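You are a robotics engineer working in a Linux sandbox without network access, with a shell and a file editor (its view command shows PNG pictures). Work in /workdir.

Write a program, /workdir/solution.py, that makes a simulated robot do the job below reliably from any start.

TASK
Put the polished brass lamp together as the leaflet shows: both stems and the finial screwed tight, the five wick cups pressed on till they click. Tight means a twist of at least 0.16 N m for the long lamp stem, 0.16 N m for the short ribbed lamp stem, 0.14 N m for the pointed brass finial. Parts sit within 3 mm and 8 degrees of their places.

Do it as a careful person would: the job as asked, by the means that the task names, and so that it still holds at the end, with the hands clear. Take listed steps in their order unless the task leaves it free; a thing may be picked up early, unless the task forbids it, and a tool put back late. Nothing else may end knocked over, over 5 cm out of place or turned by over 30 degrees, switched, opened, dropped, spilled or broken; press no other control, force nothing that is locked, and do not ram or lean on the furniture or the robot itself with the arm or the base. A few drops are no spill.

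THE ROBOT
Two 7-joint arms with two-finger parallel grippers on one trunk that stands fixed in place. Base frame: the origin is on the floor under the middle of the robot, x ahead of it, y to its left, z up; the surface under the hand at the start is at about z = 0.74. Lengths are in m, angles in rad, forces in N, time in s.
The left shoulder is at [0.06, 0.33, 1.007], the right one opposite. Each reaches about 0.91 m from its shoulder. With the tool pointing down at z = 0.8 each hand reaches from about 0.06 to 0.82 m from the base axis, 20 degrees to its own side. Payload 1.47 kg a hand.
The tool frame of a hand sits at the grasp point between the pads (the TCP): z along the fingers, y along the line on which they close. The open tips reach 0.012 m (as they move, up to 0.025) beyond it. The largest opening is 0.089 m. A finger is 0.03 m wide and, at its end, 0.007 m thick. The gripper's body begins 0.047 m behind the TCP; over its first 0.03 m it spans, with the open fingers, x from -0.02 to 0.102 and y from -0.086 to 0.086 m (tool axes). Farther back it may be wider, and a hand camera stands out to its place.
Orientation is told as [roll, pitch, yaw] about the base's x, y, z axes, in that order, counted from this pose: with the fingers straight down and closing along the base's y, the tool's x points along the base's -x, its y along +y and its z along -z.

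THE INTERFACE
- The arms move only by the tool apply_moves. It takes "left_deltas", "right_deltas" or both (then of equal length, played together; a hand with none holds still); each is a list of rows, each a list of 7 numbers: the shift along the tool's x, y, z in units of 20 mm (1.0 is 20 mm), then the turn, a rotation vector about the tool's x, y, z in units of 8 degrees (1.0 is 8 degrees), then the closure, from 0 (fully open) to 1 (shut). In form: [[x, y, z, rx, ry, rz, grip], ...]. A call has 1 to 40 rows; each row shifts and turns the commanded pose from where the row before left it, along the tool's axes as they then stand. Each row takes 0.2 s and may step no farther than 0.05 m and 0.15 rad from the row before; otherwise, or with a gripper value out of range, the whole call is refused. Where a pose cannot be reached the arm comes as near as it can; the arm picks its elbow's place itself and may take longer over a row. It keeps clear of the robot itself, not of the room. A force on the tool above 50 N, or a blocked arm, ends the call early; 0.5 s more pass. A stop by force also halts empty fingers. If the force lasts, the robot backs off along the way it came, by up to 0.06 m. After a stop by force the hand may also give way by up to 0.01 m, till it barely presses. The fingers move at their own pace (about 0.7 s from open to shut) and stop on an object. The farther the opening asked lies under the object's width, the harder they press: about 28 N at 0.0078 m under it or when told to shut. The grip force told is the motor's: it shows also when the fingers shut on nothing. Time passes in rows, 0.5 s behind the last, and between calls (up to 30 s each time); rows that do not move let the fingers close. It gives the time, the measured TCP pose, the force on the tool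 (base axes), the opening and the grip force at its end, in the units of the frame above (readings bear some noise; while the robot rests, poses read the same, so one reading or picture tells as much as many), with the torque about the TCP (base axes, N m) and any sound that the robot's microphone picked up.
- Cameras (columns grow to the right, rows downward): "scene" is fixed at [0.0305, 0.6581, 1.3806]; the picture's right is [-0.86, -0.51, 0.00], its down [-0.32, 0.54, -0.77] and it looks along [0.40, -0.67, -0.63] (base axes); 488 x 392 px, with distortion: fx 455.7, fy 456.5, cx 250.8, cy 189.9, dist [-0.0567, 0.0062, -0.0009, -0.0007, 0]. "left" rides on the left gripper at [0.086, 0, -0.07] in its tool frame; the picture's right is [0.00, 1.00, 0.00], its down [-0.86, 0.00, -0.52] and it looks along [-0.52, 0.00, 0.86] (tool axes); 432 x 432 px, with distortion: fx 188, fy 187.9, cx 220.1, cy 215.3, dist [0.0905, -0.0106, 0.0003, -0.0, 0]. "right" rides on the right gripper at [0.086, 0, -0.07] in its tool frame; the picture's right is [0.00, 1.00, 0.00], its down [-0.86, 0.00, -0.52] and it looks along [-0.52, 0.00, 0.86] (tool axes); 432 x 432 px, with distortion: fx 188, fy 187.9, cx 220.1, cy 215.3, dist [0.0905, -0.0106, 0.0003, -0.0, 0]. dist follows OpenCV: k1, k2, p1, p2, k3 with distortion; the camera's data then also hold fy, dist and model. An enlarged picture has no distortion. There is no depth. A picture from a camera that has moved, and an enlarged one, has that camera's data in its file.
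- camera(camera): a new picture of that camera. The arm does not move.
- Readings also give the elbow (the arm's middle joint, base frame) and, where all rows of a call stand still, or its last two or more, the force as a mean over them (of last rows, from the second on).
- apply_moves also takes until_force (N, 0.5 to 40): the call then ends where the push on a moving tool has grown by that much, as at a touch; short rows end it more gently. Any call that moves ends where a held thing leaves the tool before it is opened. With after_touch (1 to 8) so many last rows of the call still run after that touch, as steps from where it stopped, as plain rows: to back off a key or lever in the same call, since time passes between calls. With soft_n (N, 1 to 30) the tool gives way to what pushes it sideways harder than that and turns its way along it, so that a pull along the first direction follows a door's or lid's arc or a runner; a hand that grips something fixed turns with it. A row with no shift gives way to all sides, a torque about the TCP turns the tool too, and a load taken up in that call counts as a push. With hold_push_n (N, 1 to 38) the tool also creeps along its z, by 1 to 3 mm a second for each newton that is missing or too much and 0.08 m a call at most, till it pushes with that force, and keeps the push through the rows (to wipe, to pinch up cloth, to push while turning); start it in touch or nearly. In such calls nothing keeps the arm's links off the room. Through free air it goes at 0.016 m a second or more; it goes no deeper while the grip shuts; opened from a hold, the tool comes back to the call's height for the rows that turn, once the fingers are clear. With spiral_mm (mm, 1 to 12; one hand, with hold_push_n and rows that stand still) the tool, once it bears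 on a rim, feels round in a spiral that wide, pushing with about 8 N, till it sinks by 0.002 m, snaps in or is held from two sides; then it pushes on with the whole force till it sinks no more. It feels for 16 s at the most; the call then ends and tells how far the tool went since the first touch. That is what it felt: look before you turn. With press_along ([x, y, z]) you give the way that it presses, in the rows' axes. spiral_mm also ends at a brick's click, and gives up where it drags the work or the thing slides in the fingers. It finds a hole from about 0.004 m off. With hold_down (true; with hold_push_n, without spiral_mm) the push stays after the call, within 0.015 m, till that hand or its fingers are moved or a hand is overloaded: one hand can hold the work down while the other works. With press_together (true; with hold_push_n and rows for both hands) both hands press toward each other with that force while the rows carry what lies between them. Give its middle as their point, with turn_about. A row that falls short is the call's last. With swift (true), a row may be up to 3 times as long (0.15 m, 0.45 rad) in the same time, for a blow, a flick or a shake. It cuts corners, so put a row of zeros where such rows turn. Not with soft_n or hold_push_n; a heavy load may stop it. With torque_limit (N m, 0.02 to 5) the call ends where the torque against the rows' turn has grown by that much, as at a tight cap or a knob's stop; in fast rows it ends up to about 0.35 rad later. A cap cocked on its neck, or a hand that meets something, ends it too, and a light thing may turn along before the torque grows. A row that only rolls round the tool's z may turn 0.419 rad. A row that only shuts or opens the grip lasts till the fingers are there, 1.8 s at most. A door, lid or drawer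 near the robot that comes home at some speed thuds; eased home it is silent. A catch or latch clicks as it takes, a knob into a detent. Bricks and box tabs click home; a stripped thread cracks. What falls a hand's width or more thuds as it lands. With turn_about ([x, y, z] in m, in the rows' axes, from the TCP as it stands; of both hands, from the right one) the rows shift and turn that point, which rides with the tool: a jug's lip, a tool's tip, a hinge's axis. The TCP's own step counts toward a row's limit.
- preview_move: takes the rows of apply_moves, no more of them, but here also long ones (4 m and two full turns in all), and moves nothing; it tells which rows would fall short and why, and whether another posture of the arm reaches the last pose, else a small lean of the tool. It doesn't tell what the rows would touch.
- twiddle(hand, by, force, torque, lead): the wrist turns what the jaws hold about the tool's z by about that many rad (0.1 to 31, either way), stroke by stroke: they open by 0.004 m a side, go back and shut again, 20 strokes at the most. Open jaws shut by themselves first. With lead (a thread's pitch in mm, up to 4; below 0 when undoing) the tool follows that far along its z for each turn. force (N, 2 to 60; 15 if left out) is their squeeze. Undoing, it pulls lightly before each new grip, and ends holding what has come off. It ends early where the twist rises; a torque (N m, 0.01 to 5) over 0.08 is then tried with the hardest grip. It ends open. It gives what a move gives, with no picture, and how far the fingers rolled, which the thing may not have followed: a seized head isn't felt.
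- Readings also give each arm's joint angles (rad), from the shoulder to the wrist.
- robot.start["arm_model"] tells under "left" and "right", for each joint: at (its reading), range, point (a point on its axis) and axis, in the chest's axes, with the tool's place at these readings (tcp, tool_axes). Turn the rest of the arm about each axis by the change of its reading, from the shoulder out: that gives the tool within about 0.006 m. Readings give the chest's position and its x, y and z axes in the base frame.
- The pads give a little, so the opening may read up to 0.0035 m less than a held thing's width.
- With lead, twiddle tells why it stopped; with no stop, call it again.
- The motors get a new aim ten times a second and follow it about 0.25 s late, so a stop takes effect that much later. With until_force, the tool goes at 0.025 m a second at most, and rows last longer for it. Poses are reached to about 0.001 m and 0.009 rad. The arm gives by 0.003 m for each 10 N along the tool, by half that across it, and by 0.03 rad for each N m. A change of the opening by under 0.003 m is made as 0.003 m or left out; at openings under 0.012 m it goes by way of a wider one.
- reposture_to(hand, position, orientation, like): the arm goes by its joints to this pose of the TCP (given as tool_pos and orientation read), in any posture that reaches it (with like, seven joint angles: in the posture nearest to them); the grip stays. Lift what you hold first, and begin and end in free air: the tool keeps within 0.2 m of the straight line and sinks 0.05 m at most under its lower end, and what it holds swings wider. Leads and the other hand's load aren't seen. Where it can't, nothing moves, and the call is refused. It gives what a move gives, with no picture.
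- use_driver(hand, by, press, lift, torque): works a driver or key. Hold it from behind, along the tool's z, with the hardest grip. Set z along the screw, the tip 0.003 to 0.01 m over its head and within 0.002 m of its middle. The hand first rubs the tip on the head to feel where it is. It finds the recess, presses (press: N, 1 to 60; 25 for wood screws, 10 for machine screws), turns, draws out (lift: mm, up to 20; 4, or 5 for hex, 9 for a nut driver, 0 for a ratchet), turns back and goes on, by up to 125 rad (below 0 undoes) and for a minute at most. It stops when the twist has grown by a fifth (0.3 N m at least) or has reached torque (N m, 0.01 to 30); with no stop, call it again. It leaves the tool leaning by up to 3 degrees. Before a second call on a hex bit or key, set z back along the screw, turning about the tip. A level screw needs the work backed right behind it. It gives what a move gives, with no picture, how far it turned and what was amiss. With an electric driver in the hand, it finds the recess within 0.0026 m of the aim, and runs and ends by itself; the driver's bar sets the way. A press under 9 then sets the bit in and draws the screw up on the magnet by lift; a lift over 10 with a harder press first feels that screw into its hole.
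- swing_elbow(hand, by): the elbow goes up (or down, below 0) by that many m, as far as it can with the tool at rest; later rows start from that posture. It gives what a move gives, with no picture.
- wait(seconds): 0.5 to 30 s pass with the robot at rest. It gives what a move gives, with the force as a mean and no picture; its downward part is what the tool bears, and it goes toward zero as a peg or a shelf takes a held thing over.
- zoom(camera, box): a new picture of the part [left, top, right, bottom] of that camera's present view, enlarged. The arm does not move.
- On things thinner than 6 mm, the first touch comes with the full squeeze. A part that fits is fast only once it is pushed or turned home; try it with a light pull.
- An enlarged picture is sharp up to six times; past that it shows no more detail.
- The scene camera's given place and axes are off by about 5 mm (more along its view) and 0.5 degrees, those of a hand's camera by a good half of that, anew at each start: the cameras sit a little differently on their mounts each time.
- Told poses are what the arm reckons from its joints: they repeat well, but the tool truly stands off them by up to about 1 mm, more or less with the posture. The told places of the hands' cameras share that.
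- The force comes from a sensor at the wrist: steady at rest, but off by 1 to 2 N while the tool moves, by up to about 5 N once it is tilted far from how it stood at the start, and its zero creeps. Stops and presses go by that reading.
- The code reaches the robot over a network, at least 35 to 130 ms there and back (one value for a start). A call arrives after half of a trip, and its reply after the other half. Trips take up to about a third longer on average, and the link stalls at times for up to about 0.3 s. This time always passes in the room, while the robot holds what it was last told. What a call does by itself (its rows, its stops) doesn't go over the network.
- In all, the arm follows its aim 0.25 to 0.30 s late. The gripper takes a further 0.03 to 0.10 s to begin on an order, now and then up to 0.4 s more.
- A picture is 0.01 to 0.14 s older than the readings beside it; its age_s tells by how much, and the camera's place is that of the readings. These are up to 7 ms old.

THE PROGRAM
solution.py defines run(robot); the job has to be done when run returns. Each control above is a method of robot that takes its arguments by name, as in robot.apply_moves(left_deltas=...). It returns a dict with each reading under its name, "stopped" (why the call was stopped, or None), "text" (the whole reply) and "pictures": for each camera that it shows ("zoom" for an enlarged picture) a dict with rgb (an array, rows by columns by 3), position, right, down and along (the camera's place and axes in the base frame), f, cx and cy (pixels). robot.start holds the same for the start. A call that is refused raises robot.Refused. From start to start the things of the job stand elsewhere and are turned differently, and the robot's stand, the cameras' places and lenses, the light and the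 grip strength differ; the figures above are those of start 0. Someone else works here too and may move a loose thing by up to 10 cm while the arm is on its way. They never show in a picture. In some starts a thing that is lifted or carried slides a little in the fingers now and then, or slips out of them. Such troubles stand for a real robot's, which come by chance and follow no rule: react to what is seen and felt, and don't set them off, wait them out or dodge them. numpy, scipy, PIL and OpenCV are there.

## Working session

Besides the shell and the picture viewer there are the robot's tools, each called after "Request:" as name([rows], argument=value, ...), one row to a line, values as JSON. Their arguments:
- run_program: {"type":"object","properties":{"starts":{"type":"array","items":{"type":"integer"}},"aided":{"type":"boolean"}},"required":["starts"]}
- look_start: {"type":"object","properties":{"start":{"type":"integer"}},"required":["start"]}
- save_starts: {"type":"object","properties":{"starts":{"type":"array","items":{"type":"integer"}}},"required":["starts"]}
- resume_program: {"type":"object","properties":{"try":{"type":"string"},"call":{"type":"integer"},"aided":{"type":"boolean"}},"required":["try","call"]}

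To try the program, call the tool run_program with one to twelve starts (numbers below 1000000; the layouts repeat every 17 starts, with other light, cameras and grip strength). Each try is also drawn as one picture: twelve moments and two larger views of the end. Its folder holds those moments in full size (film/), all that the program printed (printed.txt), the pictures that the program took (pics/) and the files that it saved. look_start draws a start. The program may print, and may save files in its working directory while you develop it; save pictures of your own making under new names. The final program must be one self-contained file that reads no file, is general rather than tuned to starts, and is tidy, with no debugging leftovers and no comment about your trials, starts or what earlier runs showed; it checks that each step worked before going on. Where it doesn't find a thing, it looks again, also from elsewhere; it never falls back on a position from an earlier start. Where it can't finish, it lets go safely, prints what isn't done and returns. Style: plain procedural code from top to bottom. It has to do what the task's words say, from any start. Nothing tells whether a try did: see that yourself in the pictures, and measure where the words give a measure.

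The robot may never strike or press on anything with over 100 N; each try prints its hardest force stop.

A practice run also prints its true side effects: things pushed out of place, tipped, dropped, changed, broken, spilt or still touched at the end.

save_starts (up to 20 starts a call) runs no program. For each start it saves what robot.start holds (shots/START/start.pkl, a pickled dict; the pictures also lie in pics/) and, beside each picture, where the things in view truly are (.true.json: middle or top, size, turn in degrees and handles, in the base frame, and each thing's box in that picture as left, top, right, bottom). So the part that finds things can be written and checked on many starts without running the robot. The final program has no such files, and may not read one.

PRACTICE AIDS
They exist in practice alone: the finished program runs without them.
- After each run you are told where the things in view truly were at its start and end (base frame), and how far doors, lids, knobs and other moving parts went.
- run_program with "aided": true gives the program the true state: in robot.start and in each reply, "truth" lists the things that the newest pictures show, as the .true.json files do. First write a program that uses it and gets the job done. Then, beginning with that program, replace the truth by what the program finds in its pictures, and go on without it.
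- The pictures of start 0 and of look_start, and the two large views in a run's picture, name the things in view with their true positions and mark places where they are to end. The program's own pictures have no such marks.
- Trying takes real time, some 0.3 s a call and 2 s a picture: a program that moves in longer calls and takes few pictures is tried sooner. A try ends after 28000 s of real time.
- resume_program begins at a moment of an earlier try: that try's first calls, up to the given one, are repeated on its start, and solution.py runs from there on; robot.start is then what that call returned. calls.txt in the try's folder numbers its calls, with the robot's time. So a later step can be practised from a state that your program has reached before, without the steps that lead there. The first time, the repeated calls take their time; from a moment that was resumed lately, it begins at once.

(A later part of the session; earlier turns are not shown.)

```bash
cd /workdir/dev; cat s5_look.py; cat dev_tail.py; cat getviews.py
```

```text
# ---------------------------------------------------------------- looking

# Places of the left hand from which to survey the table: x, y, z, yaw, lean. The right hand mirrors them.
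STATIONS = [(0.32, 0.31, 1.04, 0.5, 0.0), (0.31, 0.09, 1.04, 0.0, 0.0), (0.54, 0.12, 1.05, 0.2, 0.0),
            (0.47, 0.14, 1.04, np.pi, 0.0), (0.5, 0.32, 1.05, -np.pi / 2, -0.3)]


def zoom(hand, box):
    return state.robot.zoom(camera=hand, box=[float(edge) for edge in box])["pictures"]["zoom"]


def panorama(hand):
    """A sharp, wide view of all that the hand's camera sees beside the fingers."""
    size = state.robot.start["pictures"][hand]["rgb"].shape[1] / 3
    tiles = [zoom(hand, np.array([i, j, i + 1, j + 1]) * size) for j in range(2) for i in range(3)]
    picture = stitch(tiles, 560.0)
    if hand not in state.cast:
        state.cast[hand] = colour_cast(picture["rgb"])
    return make_view(hand, picture, opening_of(hand))


def close_up(hand, thing, margin):
    """An enlarged view of a thing and a margin around it."""
    camera = state.robot.start["pictures"][hand]
    p, R = pose_of(hand)
    seen = ((corners_of(thing) - p) @ R - CAMERA_PLACE) @ CAMERA_AXES.T
    flat = seen[:, :2] / np.maximum(seen[:, 2:], 0.02)
    flat *= 1 + camera["dist"][0] * np.minimum((flat ** 2).sum(1), 2)[:, None]
    pixels, size = flat * camera["f"] + [camera["cx"], camera["cy"]], camera["rgb"].shape[1]
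    half = np.clip(np.ptp(pixels, axis=0).max() / 2 + margin * camera["f"] / seen[:, 2].mean(), size / 12, size / 2)
    centre = np.clip((pixels.min(0) + pixels.max(0)) / 2, half, size - half)
    view = make_view(hand, zoom(hand, [*(centre - half), *(centre + half)]), opening_of(hand))
    if state.held[hand] and thing.kind != state.held[hand].kind:
        hide(view, in_world(hand, state.held[hand]))
    return view


def hide(view, thing):
    view.hidden |= cover(view, [thing], 0.008)
    view.label[view.hidden] = UNKNOWN


def in_world(hand, held):
    p, R = pose_of(hand)
    return copy_of(held, p=p + R @ held.p, R=R @ held.R)


def in_tool(pose, thing):
    return copy_of(thing, p=(thing.p - pose[0]) @ pose[1], R=pose[1].T @ thing.R)


def absence(thing, views):
    """The share of a thing's silhouette, without its outermost millimetre, that shows background.

    Dark pixels tell nothing, as the brass mirrors the black fingers.
    """
    bare, whole = 0, 0
    for view in views:
        mask, corner = draw(view, thing)[:2]
        size = 2 * int(min(0.001 * view.f / project(view, middle_of(thing))[1], 9) + 0.5) + 1
        inner = cv2.erode(mask, cv2.getStructuringElement(cv2.MORPH_ELLIPSE, (size, size))) > 0
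        inner &= ~window(view.hidden, mask, corner) & ~window(view.dark, mask, corner)
        bare += (window(view.label, mask, corner)[inner] == BACKGROUND).sum()
        whole += inner.sum()
    return bare / whole if whole > 50 else 0.0


def survey_views(hand):
    take_turn(hand)
    for x, y, z, yaw, lean in STATIONS:
        goals = [(np.array([x, SIDE[hand] * y, z + more]), tool_frame(SIDE[hand] * (yaw + aside), lean))
                 for more in (0, 0.06) for aside in (0, 0.4, -0.4)]
        if travel(hand, goals) is not None:
            pause(hand, 1)
            yield panorama(hand)


def views_around(hand, place, height, count):
    """Wide views of a place from several sides."""
    take_turn(hand)
    views, yaw = [], split_frame(pose_of(hand)[1])[0]
    way = -np.sign(winding_of(hand)) or 1
    for k in range(count):
        goals = [(np.append(place[:2], state.table_height + height + more) - back * heading(angle), tool_frame(angle))
                 for more, back in ((0, 0.02), (0.07, 0.05), (0, 0.13), (0.16, 0.02))
                 for angle in yaw + way * k * 2 * np.pi / max(count, 3) + np.array([0, 0.5, -0.5])]
        if travel(hand, goals) is not None:
            pause(hand, 1)
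            views.append(panorama(hand))
    return views


def still_needed():
    mounted = [part.kind for part in state.mounted]
    return {kind: count - mounted.count(kind) for kind, count in COUNTS.items() if count > mounted.count(kind)}


def missing():
    loose = [thing.kind for thing in state.loose] + [held.kind for held in state.held.values() if held]
    return [kind for kind, count in still_needed().items() if loose.count(kind) < count]


def keep_best(things):
    """No more parts of a kind than there can be; the earlier ones in the list are preferred."""
    return [thing for kind, count in still_needed().items() for thing in [t for t in things if t.kind == kind][:count]]


def first_survey():
    """Finds the ground and the parts, and on the way how the cameras sit on their mounts."""
    views = [view for hand in HANDS for view in survey_views(hand)]
    map_ground(views)
    plain = find_things(views, [], ["foot", "dish", "bowl", "cup", "bead"], 0.003)
    plain = [thing for thing in plain if thing.level and thing.match > 0.7]
    if len(plain) < 2:
        raise Stuck("the parts were not found")
    calibrate(plain, views)
    map_ground(views)
    things = sorted(find_things(views, [], list(COUNTS), 0.001), key=lambda thing: -thing.match)
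    state.loose = keep_best(things)
    middle = np.mean([thing.p for thing in state.loose], axis=0)
    for hand in HANDS[::-1]:
        views += views_around(hand, np.array([middle[0], middle[1] + SIDE[hand] * 0.08]), 0.18, 3)
    for _ in range(2):
        state.loose = [settle_level(fit(thing, views, FREE, 0.0015, 0.004), views, 0.0015) for thing in state.loose]
        calibrate([thing for thing in state.loose if thing.match > 0.7], views)
    state.loose = [settle_level(fit(thing, views, FREE, reach=0.003), views, 0.0006) for thing in state.loose]
    state.loose = [thing for thing in state.loose if thing.match > 0.6]
    take_stock(views)
    state.surveyed = True


def locate_lamp(views, radius=0.0):
    """Refits the lamp as it now stands, searching within the radius if it isn't where it was."""
    lamp = state.lamp
    turns = (0, -0.25, 0.25, 0.5) if any(part.kind == "ring" for part in state.mounted) else (0,)
    shifts = [np.array([x, y, 0]) for x in np.arange(-3, 4) * 0.035 for y in np.arange(-3, 4) * 0.035]
    for shift in sorted([shift for shift in shifts if norm(shift) <= radius], key=norm):
        best = fit(copy_of(lamp, p=lamp.p + shift), views, [0.03, 0.03] + LEVEL[2:], 0.0003, 0.02 if radius else 0.006)
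        if best.match < 0.8 and absence(best, views) < 0.2:
            turned = [copy_of(best, R=rot(UP * turn * FIFTH) @ best.R) for turn in turns]
            best = max([best] + [fit(guess, views, LEVEL, 0.0003, 0.01) for guess in turned], key=lambda t: t.seen)
        best.R = rot(UP * wrap(yaw_of(best) - yaw_of(lamp), FIFTH)) @ lamp.R
        best = fit(best, views, LEVEL, 0.0003, 0.002)
        note('lamp', mm(best.p - lamp.p)[:2], 'yaw', yaw_of(best) - yaw_of(lamp), 'm', best.match, best.seen, 'abs', absence(best, views), err(best))
        if best.match > 0.55 and best.seen > 0.1 and absence(best, views) < 0.08:
            state.lamp = copy_of(best, p=np.append(best.p[:2], lamp.p[2]), R=rot(UP * yaw_of(best)), sightings=[])
            return True
    return False


def take_stock(views):
    """Brings the list of loose parts up to date with what the views show."""
    if not views:
        return
    if state.lamp and absence(state.lamp, views) > 0.1:
        locate_lamp(views, 0.13)
    kept = [thing for thing in state.loose if absence(thing, views) < 0.2]
    found = find_things(views, kept + [state.lamp] * bool(state.lamp), list(still_needed()), 0.001)
    seen = [thing for thing in kept if any(in_sight(view, middle_of(thing)) for view in views)]
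    unseen = [thing for thing in kept if all(thing is not other for other in seen)]
    state.loose = [copy_of(thing, sightings=[]) for thing in keep_best(seen + found + unseen)]
    for foot in [thing for thing in state.loose if thing.kind == "foot" and thing.level]:
        state.loose = [thing for thing in state.loose if thing is not foot]
        state.lamp, state.mounted = foot, [new_thing("foot", np.zeros(3), np.eye(3))]
    note('stock', [(t.kind, middle_of(t), round(np.degrees(tilt_of(t))), t.level, t.match) for t in (found if len(kept) < 14 else state.loose)], 'missing', missing())


def nearest_hand(place):
    return "left" if place[1] > 0 else "right"


def search(place, doubted=None):
    """Looks again around the place, then all over the table and at brass that is still not accounted for."""
    if not state.surveyed:
        return
    if place is not None:
        hand = nearest_hand(place) if abs(place[1]) > 0.1 or all(state.parked.values()) else \
            HANDS[state.parked["left"]]
        views = views_around(hand, place, 0.24, 2)
        state.loose = [thing for thing in state.loose if thing is not doubted]
        take_stock(views)
    for hand in sorted(HANDS, key=lambda hand: state.parked[hand]):
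        if missing():
            take_stock(list(survey_views(hand)))
            for spot in state.puzzles[:2]:
                if missing():
                    take_stock(views_around(nearest_hand(spot), spot, 0.17, 3))


# ---- development shim
import pickle as _pk, time as _time, traceback as _tb, gzip as _gz
np.set_printoptions(precision=3, suppress=True, linewidth=250)
_LOG = open('dev.txt', 'w')
_NAMES = {'wide drip dish':'dish','brass bead':'bead','five-armed lamp ring':'ring','five-lipped oil bowl':'bowl','long lamp stem':'long','short ribbed lamp stem':'short','small wick cup':'cup','pointed brass finial':'finial','brass lamp foot':'foot'}
def _fmt(a):
    if isinstance(a, (float, np.floating)): return '%.3g' % round(a, 3) if abs(a) < 100 else '%.0f' % a
    if isinstance(a, np.ndarray): return '[' + ' '.join(_fmt(float(x)) for x in a.ravel()) + ']'
    if isinstance(a, (list, tuple)): return '(' + ', '.join(map(_fmt, a)) + ')'
    if isinstance(a, dict): return '{' + ', '.join('%s:%s' % (k, _fmt(v)) for k, v in a.items()) + '}'
    return str(a)
def mm(a): return np.round(np.asarray(a) * 1e3, 1)
def note(*a):
    print('%d/%d' % (getattr(state, 'reading', {}).get('clock', 0), _N[0]), *map(_fmt, a), file=_LOG, flush=True)
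_N, _T = [0], [[]]
def err(thing):
    ts = [t for t in _T[0] if _NAMES.get(t['name']) == thing.kind]
    if not ts: return ''
    m = thing.p + thing.R @ SHAPES[thing.kind].middle
    t = min(ts, key=lambda t: norm(m - t['centre']))
    return 'ERR%s t%d/%d' % (_fmt(mm(m - t['centre'])), round(np.degrees(tilt_of(thing))), t.get('tilt', -1))
def snap(tag):
    d = {k: v for k, v in vars(state).items() if k not in ('robot', 'shapes', 'ground', 'wide_ground')}
    strip = lambda t: t and Record(**{**vars(t), 'sightings': [], 'shape': None if t.shape is state.shapes[t.kind] else t.shape})
    d['loose'] = [strip(t) for t in state.loose]; d['mounted'] = [strip(t) for t in state.mounted]; d['lamp'] = strip(state.lamp)
    d['held'] = {h: strip(t) for h, t in state.held.items()}
    d['reading'] = {k: v for k, v in state.reading.items() if k != 'pictures'}
    d['floor'] = state.floor.astype(np.float32); d['bank'] = state.bank.astype(np.float32)
    _pk.dump(d, _gz.open('snap_%04d_%s.gz' % (_N[0], tag), 'wb', 1))
def _snapping(name):
    inner = globals()[name]
    def outer(*a, **k):
        snap(name); return inner(*a, **k)
    globals()[name] = outer
for _name in ('lay_out', 'mount', 'search'): _snapping(_name)
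class _Spy:
    def __init__(s, robot): s._r = robot; s.start = robot.start; s.Refused = robot.Refused; s._f = open('calls.pkl', 'wb'); _pk.dump(('start', {}, dict(robot.start)), s._f)
    def __getattr__(s, name):
        def f(**kw):
            _N[0] += 1
            try: r = getattr(s._r, name)(**kw)
            except s.Refused as e:
                _N[0] -= 1; note('REFUSED', name, str(e)[:200]); raise
            q = dict(r)
            if q.get('truth'): _T[0] = q['truth']
            if q.get('pictures'): q['pictures'] = {k: {**p, 'rgb': cv2.imencode('.png', p['rgb'])[1]} for k, p in q['pictures'].items()}
            _pk.dump((name, kw, q), s._f); s._f.flush()
            snd = [v for k, v in r.items() if 'sound' in k or 'microphone' in k or 'hear' in k]
            if snd and snd[0]: note('SOUND', snd)
            return r
        return f
_run = run
def run(robot):
    t0 = _time.time()
    try: _run(_Spy(robot))
    except Exception: note(_tb.format_exc()); raise
"""Replays the first survey with the current code and caches the views."""
from mock import *
from replay import *
def survey(run):
    g=load(); r=Replay(run,400); st=g['state']; got=[]
    mg=g['map_ground']
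    def hook(views):
        got.append(views)
        if len(got)==2: raise Halt()
        mg(views)
    g['map_ground']=hook
    try: g['run'](r)
    except Halt: pass
    g['map_ground']=mg
    return g,got[-1],r.start
```

```bash
cd /workdir/dev; cat s6_work.py
```

```text
# ---------------------------------------------------------------- picking and setting down

# For a grip from above: the height of the finger tips over the part's base, and its width there.
TOP_GRIP = {"dish": (0.006, 0.024), "bead": (0.003, 0.0315), "long": (0.062, 0.028), "ring": (0.012, 0.025),
            "short": (0.017, 0.028), "cup": (0.012, 0.035), "bowl": (0.009, 0.024), "finial": (0.014, 0.027)}
WAIST_WIDTH = {"long": 0.0295, "short": 0.028, "finial": 0.027, "cup": 0.035, "bead": 0.0315}
BACK_OFF = 0.09
LAMP_ZONE = 0.165


def is_upright(thing):
    return tilt_of(thing) < (0.45 if thing.kind in ("dish", "bowl", "ring") else 0.3)


def new_grasp(side, height, width, slant=0.0, flip=1, depth=0.0, aside=0.0, cost=0.0, endwise=False):
    """The fingers close to this width at this height of the part's axis, and their tips reach depth beyond it.

    The tool is slanted from the axis towards the side, with its camera towards the part's top or, flipped,
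    away from it. Endwise, the fingers close along the axis instead of across it.
    """
    return Record(side=side, height=height, width=width, slant=slant, flip=flip, depth=depth, aside=aside, cost=cost,
                  endwise=endwise)


def grasp_pose(thing, grasp):
    axis = thing.R[:, 2]
    side = grasp.side - (grasp.side @ axis) * axis
    side /= norm(side)
    z = -axis * np.cos(grasp.slant) - side * np.sin(grasp.slant)
    x = (axis * np.sin(grasp.slant) - side * np.cos(grasp.slant)) * grasp.flip
    if grasp.endwise:
        x = np.cross(z, x)
    contact = thing.p + grasp.height * axis
    return contact - grasp.aside * x - (tip_reach(grasp.width) - grasp.depth) * z, np.column_stack([x, np.cross(z, x), z])


def top_grasps(thing):
    return [new_grasp(heading(yaw), *TOP_GRIP[thing.kind]) for yaw in np.arange(24) * np.pi / 12]


def waist_grasps(kind, side, slant, flip=1, cost=0.0):
    """Deep grips in the middle of the pads cost the least."""
    return [new_grasp(side, WAIST[kind], WAIST_WIDTH[kind], slant, flip, depth, aside,
                      cost + (0.012 - depth) * 250 + abs(aside) * 60 + (depth < 0.006))
            for depth in (0.012, 0.01, 0.0085, 0.007, 0.005, 0.0035) for aside in (0.0, 0.003, 0.006, -0.004)]


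def all_grasps(thing):
    """Every way to take a part up in order to move it."""
    kind, tilt = thing.kind, tilt_of(thing)
    around = [heading(yaw) for yaw in np.arange(16) * np.pi / 8]
    if is_upright(thing) and kind in WAIST:
        return top_grasps(thing) + [grasp for side in around for slant in (0.1, 0.25, 0.4, 0.6, 0.8)
                                    for grasp in waist_grasps(kind, side, slant)]
    if is_upright(thing):
        height, width = TOP_GRIP[kind]
        return top_grasps(thing) + [new_grasp(side, height + 0.013 * slant, width, slant, cost=3 * slant)
                                    for side in around for slant in (0.2, 0.35)]
    if kind not in WAIST:
        return []
    if tilt > 2.6:
        return [new_grasp(side, 0.001, OUTLINES[kind][0][1] / 500, np.pi - 0.6, 1, 0.004, 0.004) for side in around]
    leans = [(lean, 1) for lean in (0.6, 0.52, 0.44, 0.35, 0.26, 0.13, 0.0, -0.3, -0.6)]
    leans += [(lean, -1) for lean in (0.0, -0.3, 0.3, 0.6, 0.9)]
    grasps, length = [], OUTLINES[kind][-1][0] / 1000
    for roll in (0.0, 0.2, -0.2, 0.4, -0.4, 0.6, -0.6):
        side = rot(thing.R[:, 2] * roll) @ UP
        for lean, flip in leans:
            grasps += waist_grasps(kind, side, tilt - lean, flip, 4 * abs(roll))
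            if kind == "long":
                grasps.append(new_grasp(side, 0.088, 0.0098, tilt - lean, flip, 0.004, cost=9 + abs(roll)))
        if kind in ("short", "finial") and abs(tilt - np.pi / 2) < 0.2:
            grasps += [new_grasp(side, length / 2, length, tilt, flip, depth, cost=6 + abs(roll), endwise=True)
                       for flip in (1, -1) for depth in (0.008, 0.005)]
    return grasps


def clear_grasps(thing, grasps):
    """Those grasps for which there is room, each with its pose and opening, the best first."""
    tree, skins, clear, taken = obstacles(thing), {}, [], {}
    for grasp in sorted(grasps, key=lambda grasp: grasp.cost):
        way = (*grasp.side, grasp.slant, grasp.flip, grasp.height)
        if taken.get(way, 0) >= 3:
            continue
        grasp.pose = grasp_pose(thing, grasp)
        for spare, fine in ((0.014, 0.0), (0.008, 1.0)):
            grasp.opening = grasp.width + spare
            for width in (grasp.opening, grasp.width):
                if width not in skins:
                    skins[width] = gripper_skin(width)
            room = room_at(grasp.pose, skins[grasp.width], tree)
            for back in (0.0, 0.012, 0.025, 0.045, 0.07):
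                if room > 0.0025:
                    room = min(room, room_at(backed_off(grasp.pose, back), skins[grasp.opening], tree))
            if room > 0.0025:
                grasp.cost += fine + 300 * max(0.012 - room, 0)
                clear.append(grasp)
                taken[way] = taken.get(way, 0) + 1
                break
    return sorted(clear, key=lambda grasp: grasp.cost)


def plan_pick(hand, thing, grasp, tree):
    """The joint angles after the part is lifted, or None if the hand can't get there."""
    above = backed_off(grasp.pose, BACK_OFF)
    if not within_reach(hand, grasp.pose):
        return None
    found = route(hand, reading(hand, "joint angles"), pose_of(hand), above, gripper_skin(grasp.opening), tree)
    if found and follows(hand, found[1], line(above, grasp.pose)[1:], tree) is not None:
        return found[1]
    return None


def look_closely(hand, thing):
    """Refits a part from close by, and makes sure that nothing has been put beside it."""
    view = close_up(hand, thing, 0.045)
    spread = [0.008, 0.008, 0.0003, 0.015, 0.015, 0.04]
    again = fit(thing, [view], LEVEL if thing.level else spread, 0.0002)
    again = fit(again, [view], LEVEL if thing.level else spread, 0.0002, 0.002)
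    note('close', mm(middle_of(again) - middle_of(thing)), 'ax', norm(again.R[:, 2] - thing.R[:, 2]), 'm', again.match, again.seen, 'abs', absence(again, [view]), err(again))
    others = [other for other in state.loose if other is not thing]
    if again.match < 0.6 or again.seen < 0.025 or absence(again, [view]) > 0.12:
        state.loose = others
        raise Retry(f"the {thing.kind} is not where it was", thing.p)
    state.loose = others + [again]
    strange = (view.label == BRASS) & ~cover(view, state.loose + [state.lamp], 0.005)
    strange = overhead(view, strange, state.table_height + 0.02) & state.table
    if cv2.distanceTransform(strange, cv2.DIST_L2, 5).max() * MAP_CELL > 0.008 and not state.warned:
        state.warned = True
        raise Retry(f"something new lies beside the {thing.kind}", thing.p)
    state.warned = False
    return again


def pick(hand, thing, grasp):
    """Takes the part and lifts it. Tells whether the arm could get there."""
    note('PICK', hand, thing.kind, middle_of(thing), 't', tilt_of(thing), *([] if grasp.slant == 0 else ['s', grasp.slant, grasp.flip, 'd', grasp.depth, grasp.aside]))
    take_turn(hand)
    set_opening(hand, grasp.opening)
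    if travel(hand, [backed_off(grasp.pose, BACK_OFF)], [grasp.pose]) is None:
        return False
    pause(hand, 1)
    thing = look_closely(hand, thing)
    pose = grasp_pose(thing, grasp)
    if room_at(pose, gripper_skin(grasp.opening), obstacles(thing), -0.001) < 0.001:
        raise Retry(f"there is no room for that grip on the {thing.kind}")
    near = backed_off(pose, min(max((corners_of(thing) - pose[0]) @ -pose[1][:, 2]) + 0.03, 0.045))
    touched = glide(hand, near, until_force=6)
    if not touched:
        settle(hand, near, 0.001)
        touched = glide(hand, pose, until_force=6)
    if not touched:
        settle(hand, pose)
    held = in_tool(pose_of(hand), thing)
    if (pose[0] - pose_of(hand)[0]) @ pose[1][:, 2] > 0.003:
        trouble = "met something above"
    else:
        set_opening(hand, 0)
        pause(hand, 1)
        held = in_tool(pose_of(hand), thing)
        held.p[1] -= (held.p + grasp.height * held.R[:, 2])[1]
        trouble = "missed" if abs(opening_of(hand) + 0.001 - grasp.width) > 0.004 else None
        note('gripped', mm(opening_of(hand)), 'TOUCHED' * touched, mm((pose_of(hand)[0] - pose[0]) @ pose[1]), reading(hand, 'wrist_force'))
    state.loose = [other for other in state.loose if other is not thing]
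    if not trouble:
        gripped = in_world(hand, held)
        view = close_up(hand, gripped, 0.012)
        note('absence', absence(gripped, [view]), err(gripped))
        trouble = "took a poor hold of" if absence(gripped, [view]) > 0.15 else None
    if trouble:
        set_opening(hand, grasp.opening)
        glide(hand, backed_off(pose, BACK_OFF), step=0.02)
        raise Retry(f"the fingers {trouble} the {thing.kind}", thing.p)
    held.width, held.grasp = opening_of(hand), grasp
    state.held[hand] = held
    glide(hand, backed_off(pose, 0.02), step=0.007)
    glide(hand, backed_off(pose, BACK_OFF), step=0.02)
    return True


def look_at_load(hand):
    """Measures how the part now sits between the fingers; a tilt is only believed if it is plain to see."""
    held, pose = state.held[hand], pose_of(hand)
    view = close_up(hand, in_world(hand, held), 0.014)
    spin = 0.05 if held.kind in ("ring", "bowl") else 0.003
    fits = []
    for slid, spread in ((0.0, [0.0004, 0.0003, 0.002, 0.003, 0.004 + 0.02 * held.grasp.slant, spin]),
                         (0.004, [0.004, 0.0005, 0.004, 0.01, 0.2, spin])):
        guess = in_world(hand, held)
        guess.p = guess.p - slid * UP
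        fits.append(fit(guess, [view], spread, 0.0004, 0.004, pose[1]))
        again = fits[-1]
        note('load', mm(in_tool(pose, again).p - held.p), 'ax', in_tool(pose, again).R[:2, 2] - held.R[:2, 2], 'm', again.match, again.seen, 'abs', absence(again, [view]), err(again), 'was', err(in_world(hand, held)))
    firm, loose = fits
    best = loose if firm.match < 0.6 and loose.match > 0.75 and loose.seen > 1.4 * firm.seen else firm
    if best.match > 0.6 and best.seen > 0.025:
        state.held[hand] = in_tool(pose, copy_of(best, sightings=[]))
    return state.held[hand]


def pose_for(held, p, R):
    """The tool pose that brings a held part to this pose."""
    frame = R @ held.R.T
    return p - frame @ held.p, frame


def resting_frame(held, yaw, tilt=0.0):
    """The part's frame when it stands upright, or lies at this tilt, and the tool is turned to this yaw."""
    R = tool_frame(yaw) @ held.R
    normal = np.cross(UP, R[:, 2])
    return rot(normal / max(norm(normal), 1e-9) * (tilt - np.arctan2(norm(normal), R[2, 2]))) @ R


def reaches_lamp(hand, kind):
    top = state.lamp.p + UP * (SEATS[kind] + TOP_GRIP[kind][0] + 0.05)
    return within_reach(hand, (top, FINGERS_DOWN))


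def free_spots(thing, upright, takers=HANDS):
    """Flat places clear of the lamp, the edges and other parts, from which the thing can be taken to the lamp."""
    radius = np.hypot(*thing.shape.points[:, :2].T).max() if upright else thing.shape.middle[2]
    size = int(2 * (radius + 0.01) / MAP_CELL)
    flat = ndimage.maximum_filter(state.floor, size) == ndimage.minimum_filter(state.floor, size)
    inside = ndimage.distance_transform_edt(np.pad(state.table, 1))[1:-1, 1:-1] * MAP_CELL
    spots = cell_points(0.0)
    spots[..., 2] = state.floor
    chosen = (flat & (inside > radius + 0.045) & (ndimage.maximum_filter(state.bank, 90) == 0))[::12, ::12]
    spots = spots[::12, ::12][chosen]
    gap = obstacles(thing).query(spots + 0.012 * UP)[0] - radius
    hands = [hand for hand in takers if reaches_lamp(hand, thing.kind)] or HANDS
    costs = []
    for spot, room in zip(spots, gap):
        far = norm((spot - state.lamp.p)[:2])
        easy = any(SIDE[hand] * spot[1] > -0.12 and within_reach(hand, (spot + 0.24 * UP, FINGERS_DOWN))
                   and within_reach(hand, (spot * [0.9, 1, 1] + 0.03 * UP, FINGERS_DOWN)) for hand in hands)
        if room > 0.035 and far > LAMP_ZONE + 0.015 + max(radius - 0.02, 0) and spot[0] > 0.24 and easy:
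            costs.append((norm(spot - thing.p) + 0.7 * far + 3 * max(0.06 - room, 0), tuple(spot)))
    return [np.array(spot) for _, spot in sorted(costs)]


def resting_pose(held, spot, R):
    corners = held.shape.points @ R.T
    middle = R @ held.shape.middle
    return pose_for(held, spot - middle * [1, 1, 0] - corners[:, 2].min() * UP, R)


def can_be_stood_up(thing, tree):
    grasp = new_grasp(UP, WAIST[thing.kind], WAIST_WIDTH[thing.kind], tilt_of(thing) - 0.5, 1, 0.006, 0.003)
    poses = [backed_off(grasp_pose(thing, grasp), back) for back in (0, 0.045, BACK_OFF)]
    skin = gripper_skin(grasp.width + 0.03)
    return (any(all(within_reach(hand, pose) for pose in poses) for hand in HANDS)
            and all(room_at(pose, skin, tree) > 0.012 for pose in poses))


def placed_at(held, pose):
    return copy_of(held, p=pose[0] + pose[1] @ held.p, R=pose[1] @ held.R)


def plan_set_down(hand, joints, start, held, tilt, spots, without=None):
    """Yields ways in which the hand can set the part down on one of the spots and get away again."""
    loaded, opened, tries = gripper_skin(held.width, held), gripper_skin(held.width + 0.013), 0
    shoulder, tree = state.arms[hand].points[0], obstacles(without)
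    frames = [resting_frame(held, yaw, tilt) for yaw in np.arange(16) * np.pi / 8]
    for spot in [spot for spot in spots if SIDE[hand] * spot[1] > -0.14][:70]:
        outward = (spot - shoulder) / norm(spot - shoulder)
        poses = sorted((resting_pose(held, spot, R) for R in frames),
                       key=lambda pose: 0.1 * norm(rotvec(pose[1].T @ start[1])) + abs(pose[1][:, 2] @ outward - 0.6))
        poses = (pose for pose in poses if within_reach(hand, pose)
                 and all(room_at(backed_off(pose, back), opened, tree, 0.0005, 0.01) >= 0.01 for back in (0, 0.035, 0.07))
                 and (not tilt or can_be_stood_up(placed_at(held, pose), tree)))
        for pose in islice(poses, 5):
            tries += 1
            if tries > 30:
                return
            above, away = raised(pose, 0.035), backed_off(pose, 0.07)
            found = route(hand, joints, start, above, loaded, tree, low=True)
            after = follows(hand, found[1], line(above, pose)[1:] + line(pose, away)[1:], tree) if found else None
            if after is not None and way_out(hand, after, away, opened, obstacles(without, [placed_at(held, pose)])):
                yield Record(spot=spot, legs=found[0], pose=pose)


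def set_down(hand, tilt, spots):
    """Stands the part in the hand on one of the spots, or lays it there at this tilt. Tells whether one was found."""
    held = look_at_load(hand)
    plans = plan_set_down(hand, reading(hand, "joint angles"), pose_of(hand), held, tilt, spots)
    plan = next((plan for plan in plans
                 if previewed(hand, preview_poses(hand, plan.legs, [plan.pose, backed_off(plan.pose, 0.07)]))), None)
    if plan is None:
        return False
    note('SET DOWN', plan.spot, split_frame(plan.pose[1]), tilt)
    go(hand, plan.legs)
    pause(hand, 1)
    held = look_at_load(hand)
    pose = resting_pose(held, plan.spot, resting_frame(held, split_frame(plan.pose[1])[0], tilt))
    settle(hand, raised(pose, 0.012), 0.002)
    touched = glide(hand, raised(pose, -0.012), until_force=3)
    note('down', touched, mm(pose_of(hand)[0] - pose[0]))
    thing = in_world(hand, held)
    if not tilt:
        thing = copy_of(new_thing(held.kind, np.append(thing.p[:2], plan.spot[2]), rot(UP * yaw_of(thing))), level=True)
    state.loose.append(thing)
    let_go(hand, 0.07)
    if tilt:
        search(thing.p, thing)
    return True


def let_go(hand, back, width=None):
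    state.held[hand] = None
    set_opening(hand, (width or opening_of(hand)) + 0.013)
    pose = pose_of(hand)
    glide(hand, backed_off(pose, min(back, 0.022)), step=0.01)
    if back > 0.025:
        glide(hand, backed_off(pose, back))


def hands_for(thing):
    return sorted(HANDS, key=lambda hand: -SIDE[hand] * thing.p[1] + 0.05 * state.parked[hand])


def shift(thing, takers=HANDS):
    """Moves a part to a free spot and stands it up there, or, failing that, lays it down there for a better grip."""
    tree = obstacles()
    grasps = clear_grasps(thing, all_grasps(thing))
    for tilt in (0.0, min(tilt_of(thing), 1.6))[:2 - is_upright(thing)]:
        spots = free_spots(thing, not tilt, takers)
        suited = [grasp for grasp in grasps if tilt or (grasp.flip > 0 and grasp.slant < 1.35)]
        suited.sort(key=lambda grasp: grasp.cost + (abs(grasp.slant - tilt) if tilt else 2 * grasp.slant))
        failures = []
        for grasp, hand in [(grasp, hand) for grasp in suited for hand in hands_for(thing) if spots]:
            held = copy_of(in_tool(grasp.pose, thing), width=grasp.width)
            way = (hand, *grasp.side, round(grasp.slant, 1), grasp.flip, grasp.height)
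            if (way in failures or not within_reach(hand, backed_off(grasp.pose, BACK_OFF))
                    or lowest_point(held, resting_frame(held, 0.0, tilt)) < 0.0005):
                continue
            joints = plan_pick(hand, thing, grasp, tree)
            start = backed_off(grasp.pose, BACK_OFF)
            if (joints is not None and next(plan_set_down(hand, joints, start, held, tilt, spots, thing), None)
                    and pick(hand, thing, grasp)):
                if not set_down(hand, tilt, spots):
                    raise Retry(f"no place was found for the {thing.kind}")
                return True
            failures.append(way)
    return False


def lowest_point(held, R):
    """How far the gripper stays above the surface on which the held part stands in this frame."""
    p, frame = resting_pose(held, np.zeros(3), R)
    skin = gripper_skin(held.width)
    return (skin.points @ frame[2] - skin.padding).min() + p[2]
```

```bash
cd /workdir/dev; cat s7_lamp.py
```

```text
# ---------------------------------------------------------------- putting parts on the lamp

STEPS = ["dish", "bead", "long", "ring", "bead", "short", "cup", "cup", "cup", "cup", "cup", "bowl", "finial"]
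# The height of the highest seat of each kind above the base of the foot.
SEATS = {"dish": 0.046, "bead": 0.18, "long": 0.086, "ring": 0.156, "short": 0.2, "cup": 0.172, "bowl": 0.244,
         "finial": 0.266}
SCREWED = ("long", "short", "finial")
PITCH = 0.0015
THREAD_LENGTH = 0.006
# The angle through which a part is sure to run freely on its thread.
FREE_RUN = 3.1 * 2 * np.pi
TWIST = 0.24


def open_seats(kind):
    """Where a part of this kind goes next, in the lamp's axes, and how far the stud or peg stands above that."""
    if kind == "cup":
        pegs = [PEG_RADIUS * heading(k * FIFTH) + SEATS["cup"] * UP for k in range(5)]
        return [peg for peg in pegs if all(norm(peg - part.p) > 0.01 for part in state.mounted)], 0.008
    seat = SEATS[kind] if kind != "bead" or any(part.kind == "ring" for part in state.mounted) else 0.066
    return [seat * UP], max(corners_of(part)[:, 2].max() for part in state.mounted) - seat


def mounting_poses(held, near_yaw):
    """Pairs of a seat and the tool pose that holds the part just above its stud or peg, the handiest first."""
    seats, stud = open_seats(held.kind)
    frames = [resting_frame(held, yaw) for yaw in near_yaw + np.arange(24) * np.pi / 12]
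    if held.kind == "bowl":
        frames = [state.lamp.R @ rot(UP * (k + 0.5) * FIFTH) for k in range(5)]
    options = []
    for seat in seats:
        for R in frames:
            pose = pose_for(held, state.lamp.p + state.lamp.R @ seat + stud * UP, R)
            cost = 0.2 * abs(wrap(split_frame(pose[1])[0] - near_yaw))
            if held.kind == "cup":
                cost += 3 * (1 - pose[1][:, 0] @ state.lamp.R @ seat / PEG_RADIUS)
            if held.kind == "ring":
                cost += 2 * abs(wrap(np.arctan2(R[1, 0], R[0, 0]) - np.pi, FIFTH))
            options.append((cost, seat, pose))
    return [option[1:] for option in sorted(options, key=lambda option: option[0])]


def plan_mount(hand, joints, start, held, tree):
    """Ways to carry the part to a seat on the lamp."""
    loaded, opened = gripper_skin(held.width, held), gripper_skin(held.width + 0.012)
    stud, tries = open_seats(held.kind)[1], 0
    for seat, pose in mounting_poses(held, split_frame(start[1])[0]):
        seated = raised(pose, -stud)
        if held.kind == "cup" and min(room_at(at, opened, tree) for at in (seated, raised(pose, 0.02))) < 0.008:
            continue
        for hover in (0.04, 0.015):
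            if not within_reach(hand, raised(pose, hover)):
                continue
            tries += 1
            if tries > 30:
                return
            found = route(hand, joints, start, raised(pose, hover), loaded, tree, low=True)
            if found and follows(hand, found[1], line(raised(pose, hover), seated)[1:], tree) is not None:
                yield Record(seat=seat, legs=found[0], seated=seated)
                break


def fetch(kind):
    """Takes a part of this kind from above with a hand that can bring it to the lamp; tells which hand."""
    for _ in range(4):
        freshen()
        things = [thing for thing in state.loose if thing.kind == kind]
        if not things:
            raise Retry(f"the {kind} is missing")
        things.sort(key=lambda thing: norm(thing.p - state.lamp.p))
        tree, unable = obstacles(), set()
        for thing in [thing for thing in things if is_upright(thing)]:
            grasps, others = clear_grasps(thing, top_grasps(thing)), obstacles(thing)
            for hand in hands_for(thing):
                yaw = split_frame(pose_of(hand)[1])[0]
                grasps.sort(key=lambda grasp: grasp.cost + 0.2 * abs(wrap(split_frame(grasp.pose[1])[0] - yaw)))
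                for grasp in grasps[:8] if hand not in unable else []:
                    joints = plan_pick(hand, thing, grasp, tree)
                    if joints is None or abs(joints[6]) > TURNING_LIMIT:
                        continue
                    held = copy_of(in_tool(grasp.pose, thing), width=grasp.width)
                    if not next(plan_mount(hand, joints, backed_off(grasp.pose, BACK_OFF), held, others), None):
                        unable.add(hand)
                        break
                    if pick(hand, thing, grasp):
                        return hand
        if not any(shift(thing, [hand for hand in HANDS if hand not in unable]) for thing in things):
            raise Retry(f"no grip on the {kind} was found", things[0].p)
    raise Retry(f"the {kind} could not be brought within reach")


def roll(hand, angle, step, lead=0.0, **options):
    """Turns the tool about its own z, following a thread of this lead. Tells whether it stopped, and the angle made."""
    count = int(abs(angle) / step) + 1
    row = [0, 0, lead * angle / (2 * np.pi) / count / 0.02, 0, 0, angle / count / np.radians(8), state.closure[hand]]
    winding, yaw = winding_of(hand), split_frame(pose_of(hand)[1])[0]
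    stopped = drive(hand, [[float(value) for value in row]] * count, **options)
    made = winding - winding_of(hand)
    return stopped, made + wrap(yaw - split_frame(pose_of(hand)[1])[0] - made)


def room_to_turn(hand):
    return 0.92 * (winding_of(hand) + TURNING_LIMIT)


def wind_back(hand):
    roll(hand, min(0.92 * (winding_of(hand) - TURNING_LIMIT), 0), 0.41)


def relocate_lamp(hand):
    """Looks for the lamp in a wide view past the part in the hand."""
    view = panorama(hand)
    hide(view, in_world(hand, state.held[hand]))
    return locate_lamp([view], 0.13)


def aim_at_seat(hand, seat):
    """Looks at the part and the lamp; tells the tool pose in which the part sits on the seat."""
    pause(hand, 1)
    held = look_at_load(hand)
    if not locate_lamp([close_up(hand, state.lamp, 0.012)]):
        if not relocate_lamp(hand):
            raise Retry("the lamp is not where it was", state.lamp.p)
        return None
    R = resting_frame(held, split_frame(pose_of(hand)[1])[0])
    if held.kind == "bowl":
        R = rot(UP * wrap(yaw_of(state.lamp) + FIFTH / 2 - np.arctan2(R[1, 0], R[0, 0]), FIFTH)) @ R
    if norm(held.R[:, 2] + UP) < 0.025:
        R = tool_frame(split_frame(R @ held.R.T)[0]) @ held.R
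    return pose_for(held, state.lamp.p + state.lamp.R @ seat, R)


def height_over(hand, seated):
    return pose_of(hand)[0][2] - seated[0][2]


def lower_onto(hand, seated, stud, enough):
    """Lowers the part over the stud until it touches down; feels for the hole if it lands on the stud's end."""
    above = raised(seated, stud + 0.005)
    if not glide(hand, above, until_force=5):
        settle(hand, above)
        glide(hand, raised(seated, -0.006), step=0.003, until_force=5)
    note('lowered', mm(height_over(hand, seated)), 'of', stud * 1e3, mm(pose_of(hand)[0] - seated[0])[:2], reading(hand, 'wrist_force'))
    if height_over(hand, seated) > enough and not clicked():
        pause(hand, 2, hold_push_n=9, spiral_mm=5)
        note('spiral', mm(height_over(hand, seated)), mm(pose_of(hand)[0] - seated[0])[:2], state.reading['stopped'], [k for k in state.reading['text'].split('\n') if 'spiral' in k or 'touch' in k])
        glide(hand, (np.append(pose_of(hand)[0][:2], seated[0][2] - 0.006), seated[1]), step=0.003, until_force=5)
        note('lowered again', mm(height_over(hand, seated)), reading(hand, 'wrist_force'))
    return height_over(hand, seated) <= enough or clicked()


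def twist_on(hand):
    pause(hand, 2)
    return float(reading(hand, "ft_torque")[2])


def holds_fast(hand, idle):
    """Tries the part in the fingers with a light pull."""
    return bear(hand, idle, -3.0, 0.0028)


def start_thread(hand, idle):
    """Gives a part that sits on its stud a first turn. Tells the angle made, or None if the thread did not catch."""
    p, R = pose_of(hand)
    angle = room_to_turn(hand)
    pivot = in_world(hand, state.held[hand]).p * [1, 1, 0]
    poses = [(pivot + rot(-UP * a) @ (p - pivot) - UP * (PITCH * a / (2 * np.pi) + min(a, 0.5) * 0.002), rot(-UP * a) @ R)
             for a in np.linspace(0, angle, int(angle / 0.145) + 2)]
    stopped = drive(hand, rows_along(hand, poses), torque_limit=0.15)
    note('first stroke', angle, stopped, reading(hand, 'wrist_force'), reading(hand, 'ft_torque'), 'idle', idle)
    z = pose_of(hand)[0][2]
    caught = holds_fast(hand, idle)
    note('pull', caught, mm(pose_of(hand)[0][2] - z), reading(hand, 'wrist_force'))
    return angle if caught else None


def grip_anew(hand, kind, axis, turned):
    """Lets go of a screwed part, turns back and grips it again. Tells the force and the twist read without touch."""
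    set_opening(hand, TOP_GRIP[kind][1] + 0.011)
    wind_back(hand)
    thread = max(THREAD_LENGTH - PITCH * turned / (2 * np.pi), 0)
    height = state.lamp.p[2] + SEATS[kind] + thread + TOP_GRIP[kind][0] + tip_reach(TOP_GRIP[kind][1])
    settle(hand, (np.append(axis, height), tool_frame(split_frame(pose_of(hand)[1])[0])), 0.0007)
    zero, idle = twist_on(hand), force_on(hand)
    set_opening(hand, 0)
    if abs(opening_of(hand) + 0.001 - TOP_GRIP[kind][1]) > 0.004:
        let_go(hand, 0.1, TOP_GRIP[kind][1])
        raise Retry(f"the {kind} is not on its stud", state.lamp.p)
    return idle, zero


def screw_in(hand, idle):
    """Screws a part on till it is tight; tells whether the thread caught.

    For the last turn the hand presses down, so that the foot doesn't turn along on the felt.
    """
    kind = state.held[hand].kind
    turned = start_thread(hand, idle)
    if turned is None:
        return False
    state.held[hand], stopped, twists = None, False, []
    while turned < 2 * np.pi * THREAD_LENGTH / PITCH + 12:
        idle, zero = grip_anew(hand, kind, pose_of(hand)[0][:2], turned)
        if not stopped and turned < FREE_RUN - 1:
            stopped, made = roll(hand, min(room_to_turn(hand), FREE_RUN - turned), 0.41, PITCH, torque_limit=0.15)
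            turned += made
            note('stroke', stopped, turned / 2 / np.pi, reading(hand, 'wrist_force'), reading(hand, 'ft_torque'), 'zero', zero, opening_of(hand), winding_of(hand))
            continue
        twist = 0.0
        for _ in range(12):
            bear(hand, idle, 11, 0.003)
            if abs(twist) < 0.06:
                turned += roll(hand, room_to_turn(hand), 0.1, PITCH, torque_limit=0.11)[1]
            else:
                turned += roll(hand, np.clip((TWIST + 0.03 - twist) / 1.6, 0.05, 0.16), 0.05)[1]
            twist = twist_on(hand) - zero
            note('twist', twist, turned / 2 / np.pi, reading(hand, 'wrist_force') - idle, winding_of(hand))
            twists.append(twist)
            if twist > TWIST or sum(other > 0.8 * TWIST for other in twists) > 4:
                state.lamp.p[:2] = pose_of(hand)[0][:2]
                if turned < 0.6 * FREE_RUN:
                    raise Stuck(f"the {kind} jams on its thread")
                return True
            if room_to_turn(hand) < 0.4:
                break
    raise Stuck(f"the {kind} does not get tight")


def clicked():
    return "snap" in state.sounds or "click" in state.sounds


def press_on(hand):
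    """Lets go of a cup on its peg and presses on its rim till it clicks. If it isn't fast, it is taken back."""
    held, gripping = state.held[hand], pose_of(hand)
    over_rim = OUTLINES["cup"][-1][0] / 1000 - TOP_GRIP["cup"][0]
    let_go(hand, over_rim + 0.008)
    if not clicked():
        set_opening(hand, 0.022)
        settle(hand, raised(gripping, over_rim + 0.008), 0.001)
        idle = force_on(hand)
        if not glide(hand, raised(gripping, over_rim - 0.007), step=0.002, until_force=4):
            glide(hand, raised(gripping, 0.1))
            raise Retry("the cup fell off its peg", gripping[0])
        note('rim', mm(pose_of(hand)[0] - gripping[0]), clicked())
        bear(hand, idle, 43, 0.012, clicked)
        note('press', mm(pose_of(hand)[0] - gripping[0]), force_on(hand) - idle, state.sounds, opening_of(hand))
        glide(hand, raised(gripping, over_rim + 0.012), step=0.01)
    if clicked():
        return True
    set_opening(hand, held.width + 0.012)
    glide(hand, gripping, until_force=4)
    idle = force_on(hand)
    set_opening(hand, 0)
    state.held[hand] = held
    return holds_fast(hand, idle)


def put_on(hand):
    """Carries the part in the hand to its seat and fixes it there."""
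    kind, width = state.held[hand].kind, state.held[hand].width
    stud = open_seats(kind)[1]
    # After a miss, the aim is moved to either side along the way in which the fingers don't centre the part.
    asides = [0.0, 0.0, 0.0016, -0.0016]
    for _ in range(7):
        plans = plan_mount(hand, reading(hand, "joint angles"), pose_of(hand), state.held[hand], obstacles())
        plan = next((plan for plan in plans if previewed(hand, preview_poses(hand, plan.legs, [plan.seated]))), None)
        if plan is None:
            raise Retry(f"no way to the lamp was found for the {kind}")
        go(hand, plan.legs)
        if kind in SCREWED:
            wind_back(hand)
        hover = pose_of(hand)
        seated = aim_at_seat(hand, plan.seat)
        if seated is None or norm((seated[0] - hover[0])[:2]) > 0.012:
            continue
        seated = seated[0] + asides.pop(0) * seated[1][:, 0], seated[1]
        part = in_tool((state.lamp.p, state.lamp.R), copy_of(state.held[hand], R=seated[1] @ state.held[hand].R))
        idle, state.sounds = force_on(hand), ""
        if kind in SCREWED:
            done = lower_onto(hand, seated, stud, stud + 0.003) and screw_in(hand, idle)
        elif kind == "cup":
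            done = lower_onto(hand, seated, stud, 0.0035) and press_on(hand)
        else:
            done = lower_onto(hand, seated, stud, 0.006)
        note('PUT', kind, done)
        if done:
            add_to_lamp(kind, plan.seat, yaw_of(part))
            top = corners_of(state.lamp)[:, 2].max() if kind != "cup" else pose_of(hand)[0][2]
            let_go(hand, top + 0.042 - pose_of(hand)[0][2], width)
            return
        if glide(hand, (np.append(pose_of(hand)[0][:2], hover[0][2]), pose_of(hand)[1]), step=0.003, until_force=8):
            raise Stuck(f"the {kind} sticks on the lamp")
        if kind in SCREWED:
            wind_back(hand)
        if not asides:
            break
    raise Retry(f"the {kind} did not go on")


def add_to_lamp(kind, seat, yaw):
    if kind == "ring":
        state.lamp.R = rot(UP * yaw) @ state.lamp.R
    state.mounted.append(new_thing(kind, seat, rot(UP * yaw * (kind == "bowl"))))
    shape = make_shape([piece @ part.R.T + part.p for part in state.mounted for piece in part.shape.pieces],
                       np.vstack([part.shape.skin @ part.R.T + part.p for part in state.mounted]))
    state.lamp = copy_of(state.lamp, shape=shape)


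# ---------------------------------------------------------------- the job

def persist(action, attempts=8):
    """Carries out an action; after a mishap, frees the hands, looks again and tries anew."""
    trouble = None
    for _ in range(attempts):
        try:
            if trouble:
                free_hands()
                search(trouble.place)
            return action()
        except Retry as error:
            print("Trying again:", error)
            note('RETRY', str(error))
            trouble = error
    raise Stuck(str(trouble))


def free_hands():
    for hand in HANDS:
        held = state.held[hand]
        if held:
            if norm((pose_of(hand)[0] - state.lamp.p)[:2]) < LAMP_ZONE:
                glide(hand, raised(pose_of(hand), 0.03), until_force=8)
                relocate_lamp(hand)
            thing = in_world(hand, held)
            tilts = (0.0, LYING_TILT.get(held.kind, 0.0))[bool(norm(held.R[:, 2] + UP) > 1.25):]
            if not any(set_down(hand, tilt, free_spots(thing, not tilt)) for tilt in tilts):
                raise Stuck(f"no place was found to set the {held.kind} down")


def give_up(hand):
    """Lowers what is still in the hand until it rests on something, and lets go of it."""
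    p, R = pose_of(hand)
    try:
        if state.held[hand]:
            glide(hand, (np.append(p[:2], state.table_height), R), step=0.004, until_force=3)
        if state.closure[hand] == 1:
            let_go(hand, 0.1)
        park(hand)
    except Retry as error:
        print(f"The {hand} hand is not parked:", error)


def needs_shifting(thing):
    if not is_upright(thing):
        return True
    if thing.kind in ("cup", "bowl", "finial", "short") and norm((thing.p - state.lamp.p)[:2]) < LAMP_ZONE:
        return True
    return not any(within_reach(hand, grasp.pose) and within_reach(hand, backed_off(grasp.pose, BACK_OFF))
                   for grasp in clear_grasps(thing, top_grasps(thing)) for hand in HANDS)


def lay_out():
    """Stands up what lies, and clears the space round the lamp while it is still low."""
    for _ in range(16):
        freshen()
        things = sorted(filter(needs_shifting, state.loose), key=lambda thing: norm(middle_of(thing) - state.lamp.p))
        if not any(shift(thing) for thing in things):
            return


def find_all():
    if missing():
        raise Retry("not all parts were found: " + ", ".join(missing()))


def mount(kind):
    put_on(fetch(kind))


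def inspect():
    """Looks the finished lamp over from three sides."""
    views = views_around(HANDS[state.parked["left"]], state.lamp.p, 0.3, 3)
    if not views or not locate_lamp(views, 0.13):
        raise Stuck("the finished lamp could not be seen")
    parts = [copy_of(part, p=state.lamp.p + state.lamp.R @ part.p, R=state.lamp.R @ part.R) for part in state.mounted]
    note('inspect', len(views), [(part.kind, absence(part, views)) for part in parts])
    lacking = [part.kind for part in parts if absence(part, views) > 0.2]
    if lacking:
        raise Stuck("not in its place: " + ", ".join(lacking))


def assemble():
    persist(lay_out)
    for kind in STEPS:
        persist(lambda: mount(kind))
    persist(inspect)


def set_up(robot):
    state.robot, state.reading = robot, dict(robot.start)
    state.arms = {hand: read_arm(hand) for hand in HANDS}
    state.mount, state.cast = {hand: np.zeros(6) for hand in HANDS}, {}
    state.closure, state.held = {hand: 0.0 for hand in HANDS}, {hand: None for hand in HANDS}
    state.parked = {hand: False for hand in HANDS}
    state.shapes, state.loose, state.mounted, state.puzzles, state.lamp = SHAPES, [], [], [], None
    state.surveyed, state.warned, state.sounds, state.table_height = False, False, "", TABLE_HEIGHT
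    set_ground(np.full(MAP_SIZE, TABLE_HEIGHT), np.zeros(MAP_SIZE))


def run(robot):
    set_up(robot)
    try:
        for hand in HANDS:
            p, R = pose_of(hand)
            glide(hand, (np.append(p[:2], max(p[2], 1.06)), R))
        persist(first_survey)
        persist(find_all, 3)
        assemble()
        print("The lamp is put together.")
    except Stuck as error:
        print(f"Not finished: {error}. Still to be put on:", ", ".join(STEPS[max(len(state.mounted) - 1, 0):]) or "nothing")
        with suppress(Retry, Stuck):
            free_hands()
    for hand in sorted(HANDS, key=lambda hand: state.parked[hand]):
        give_up(hand)
```

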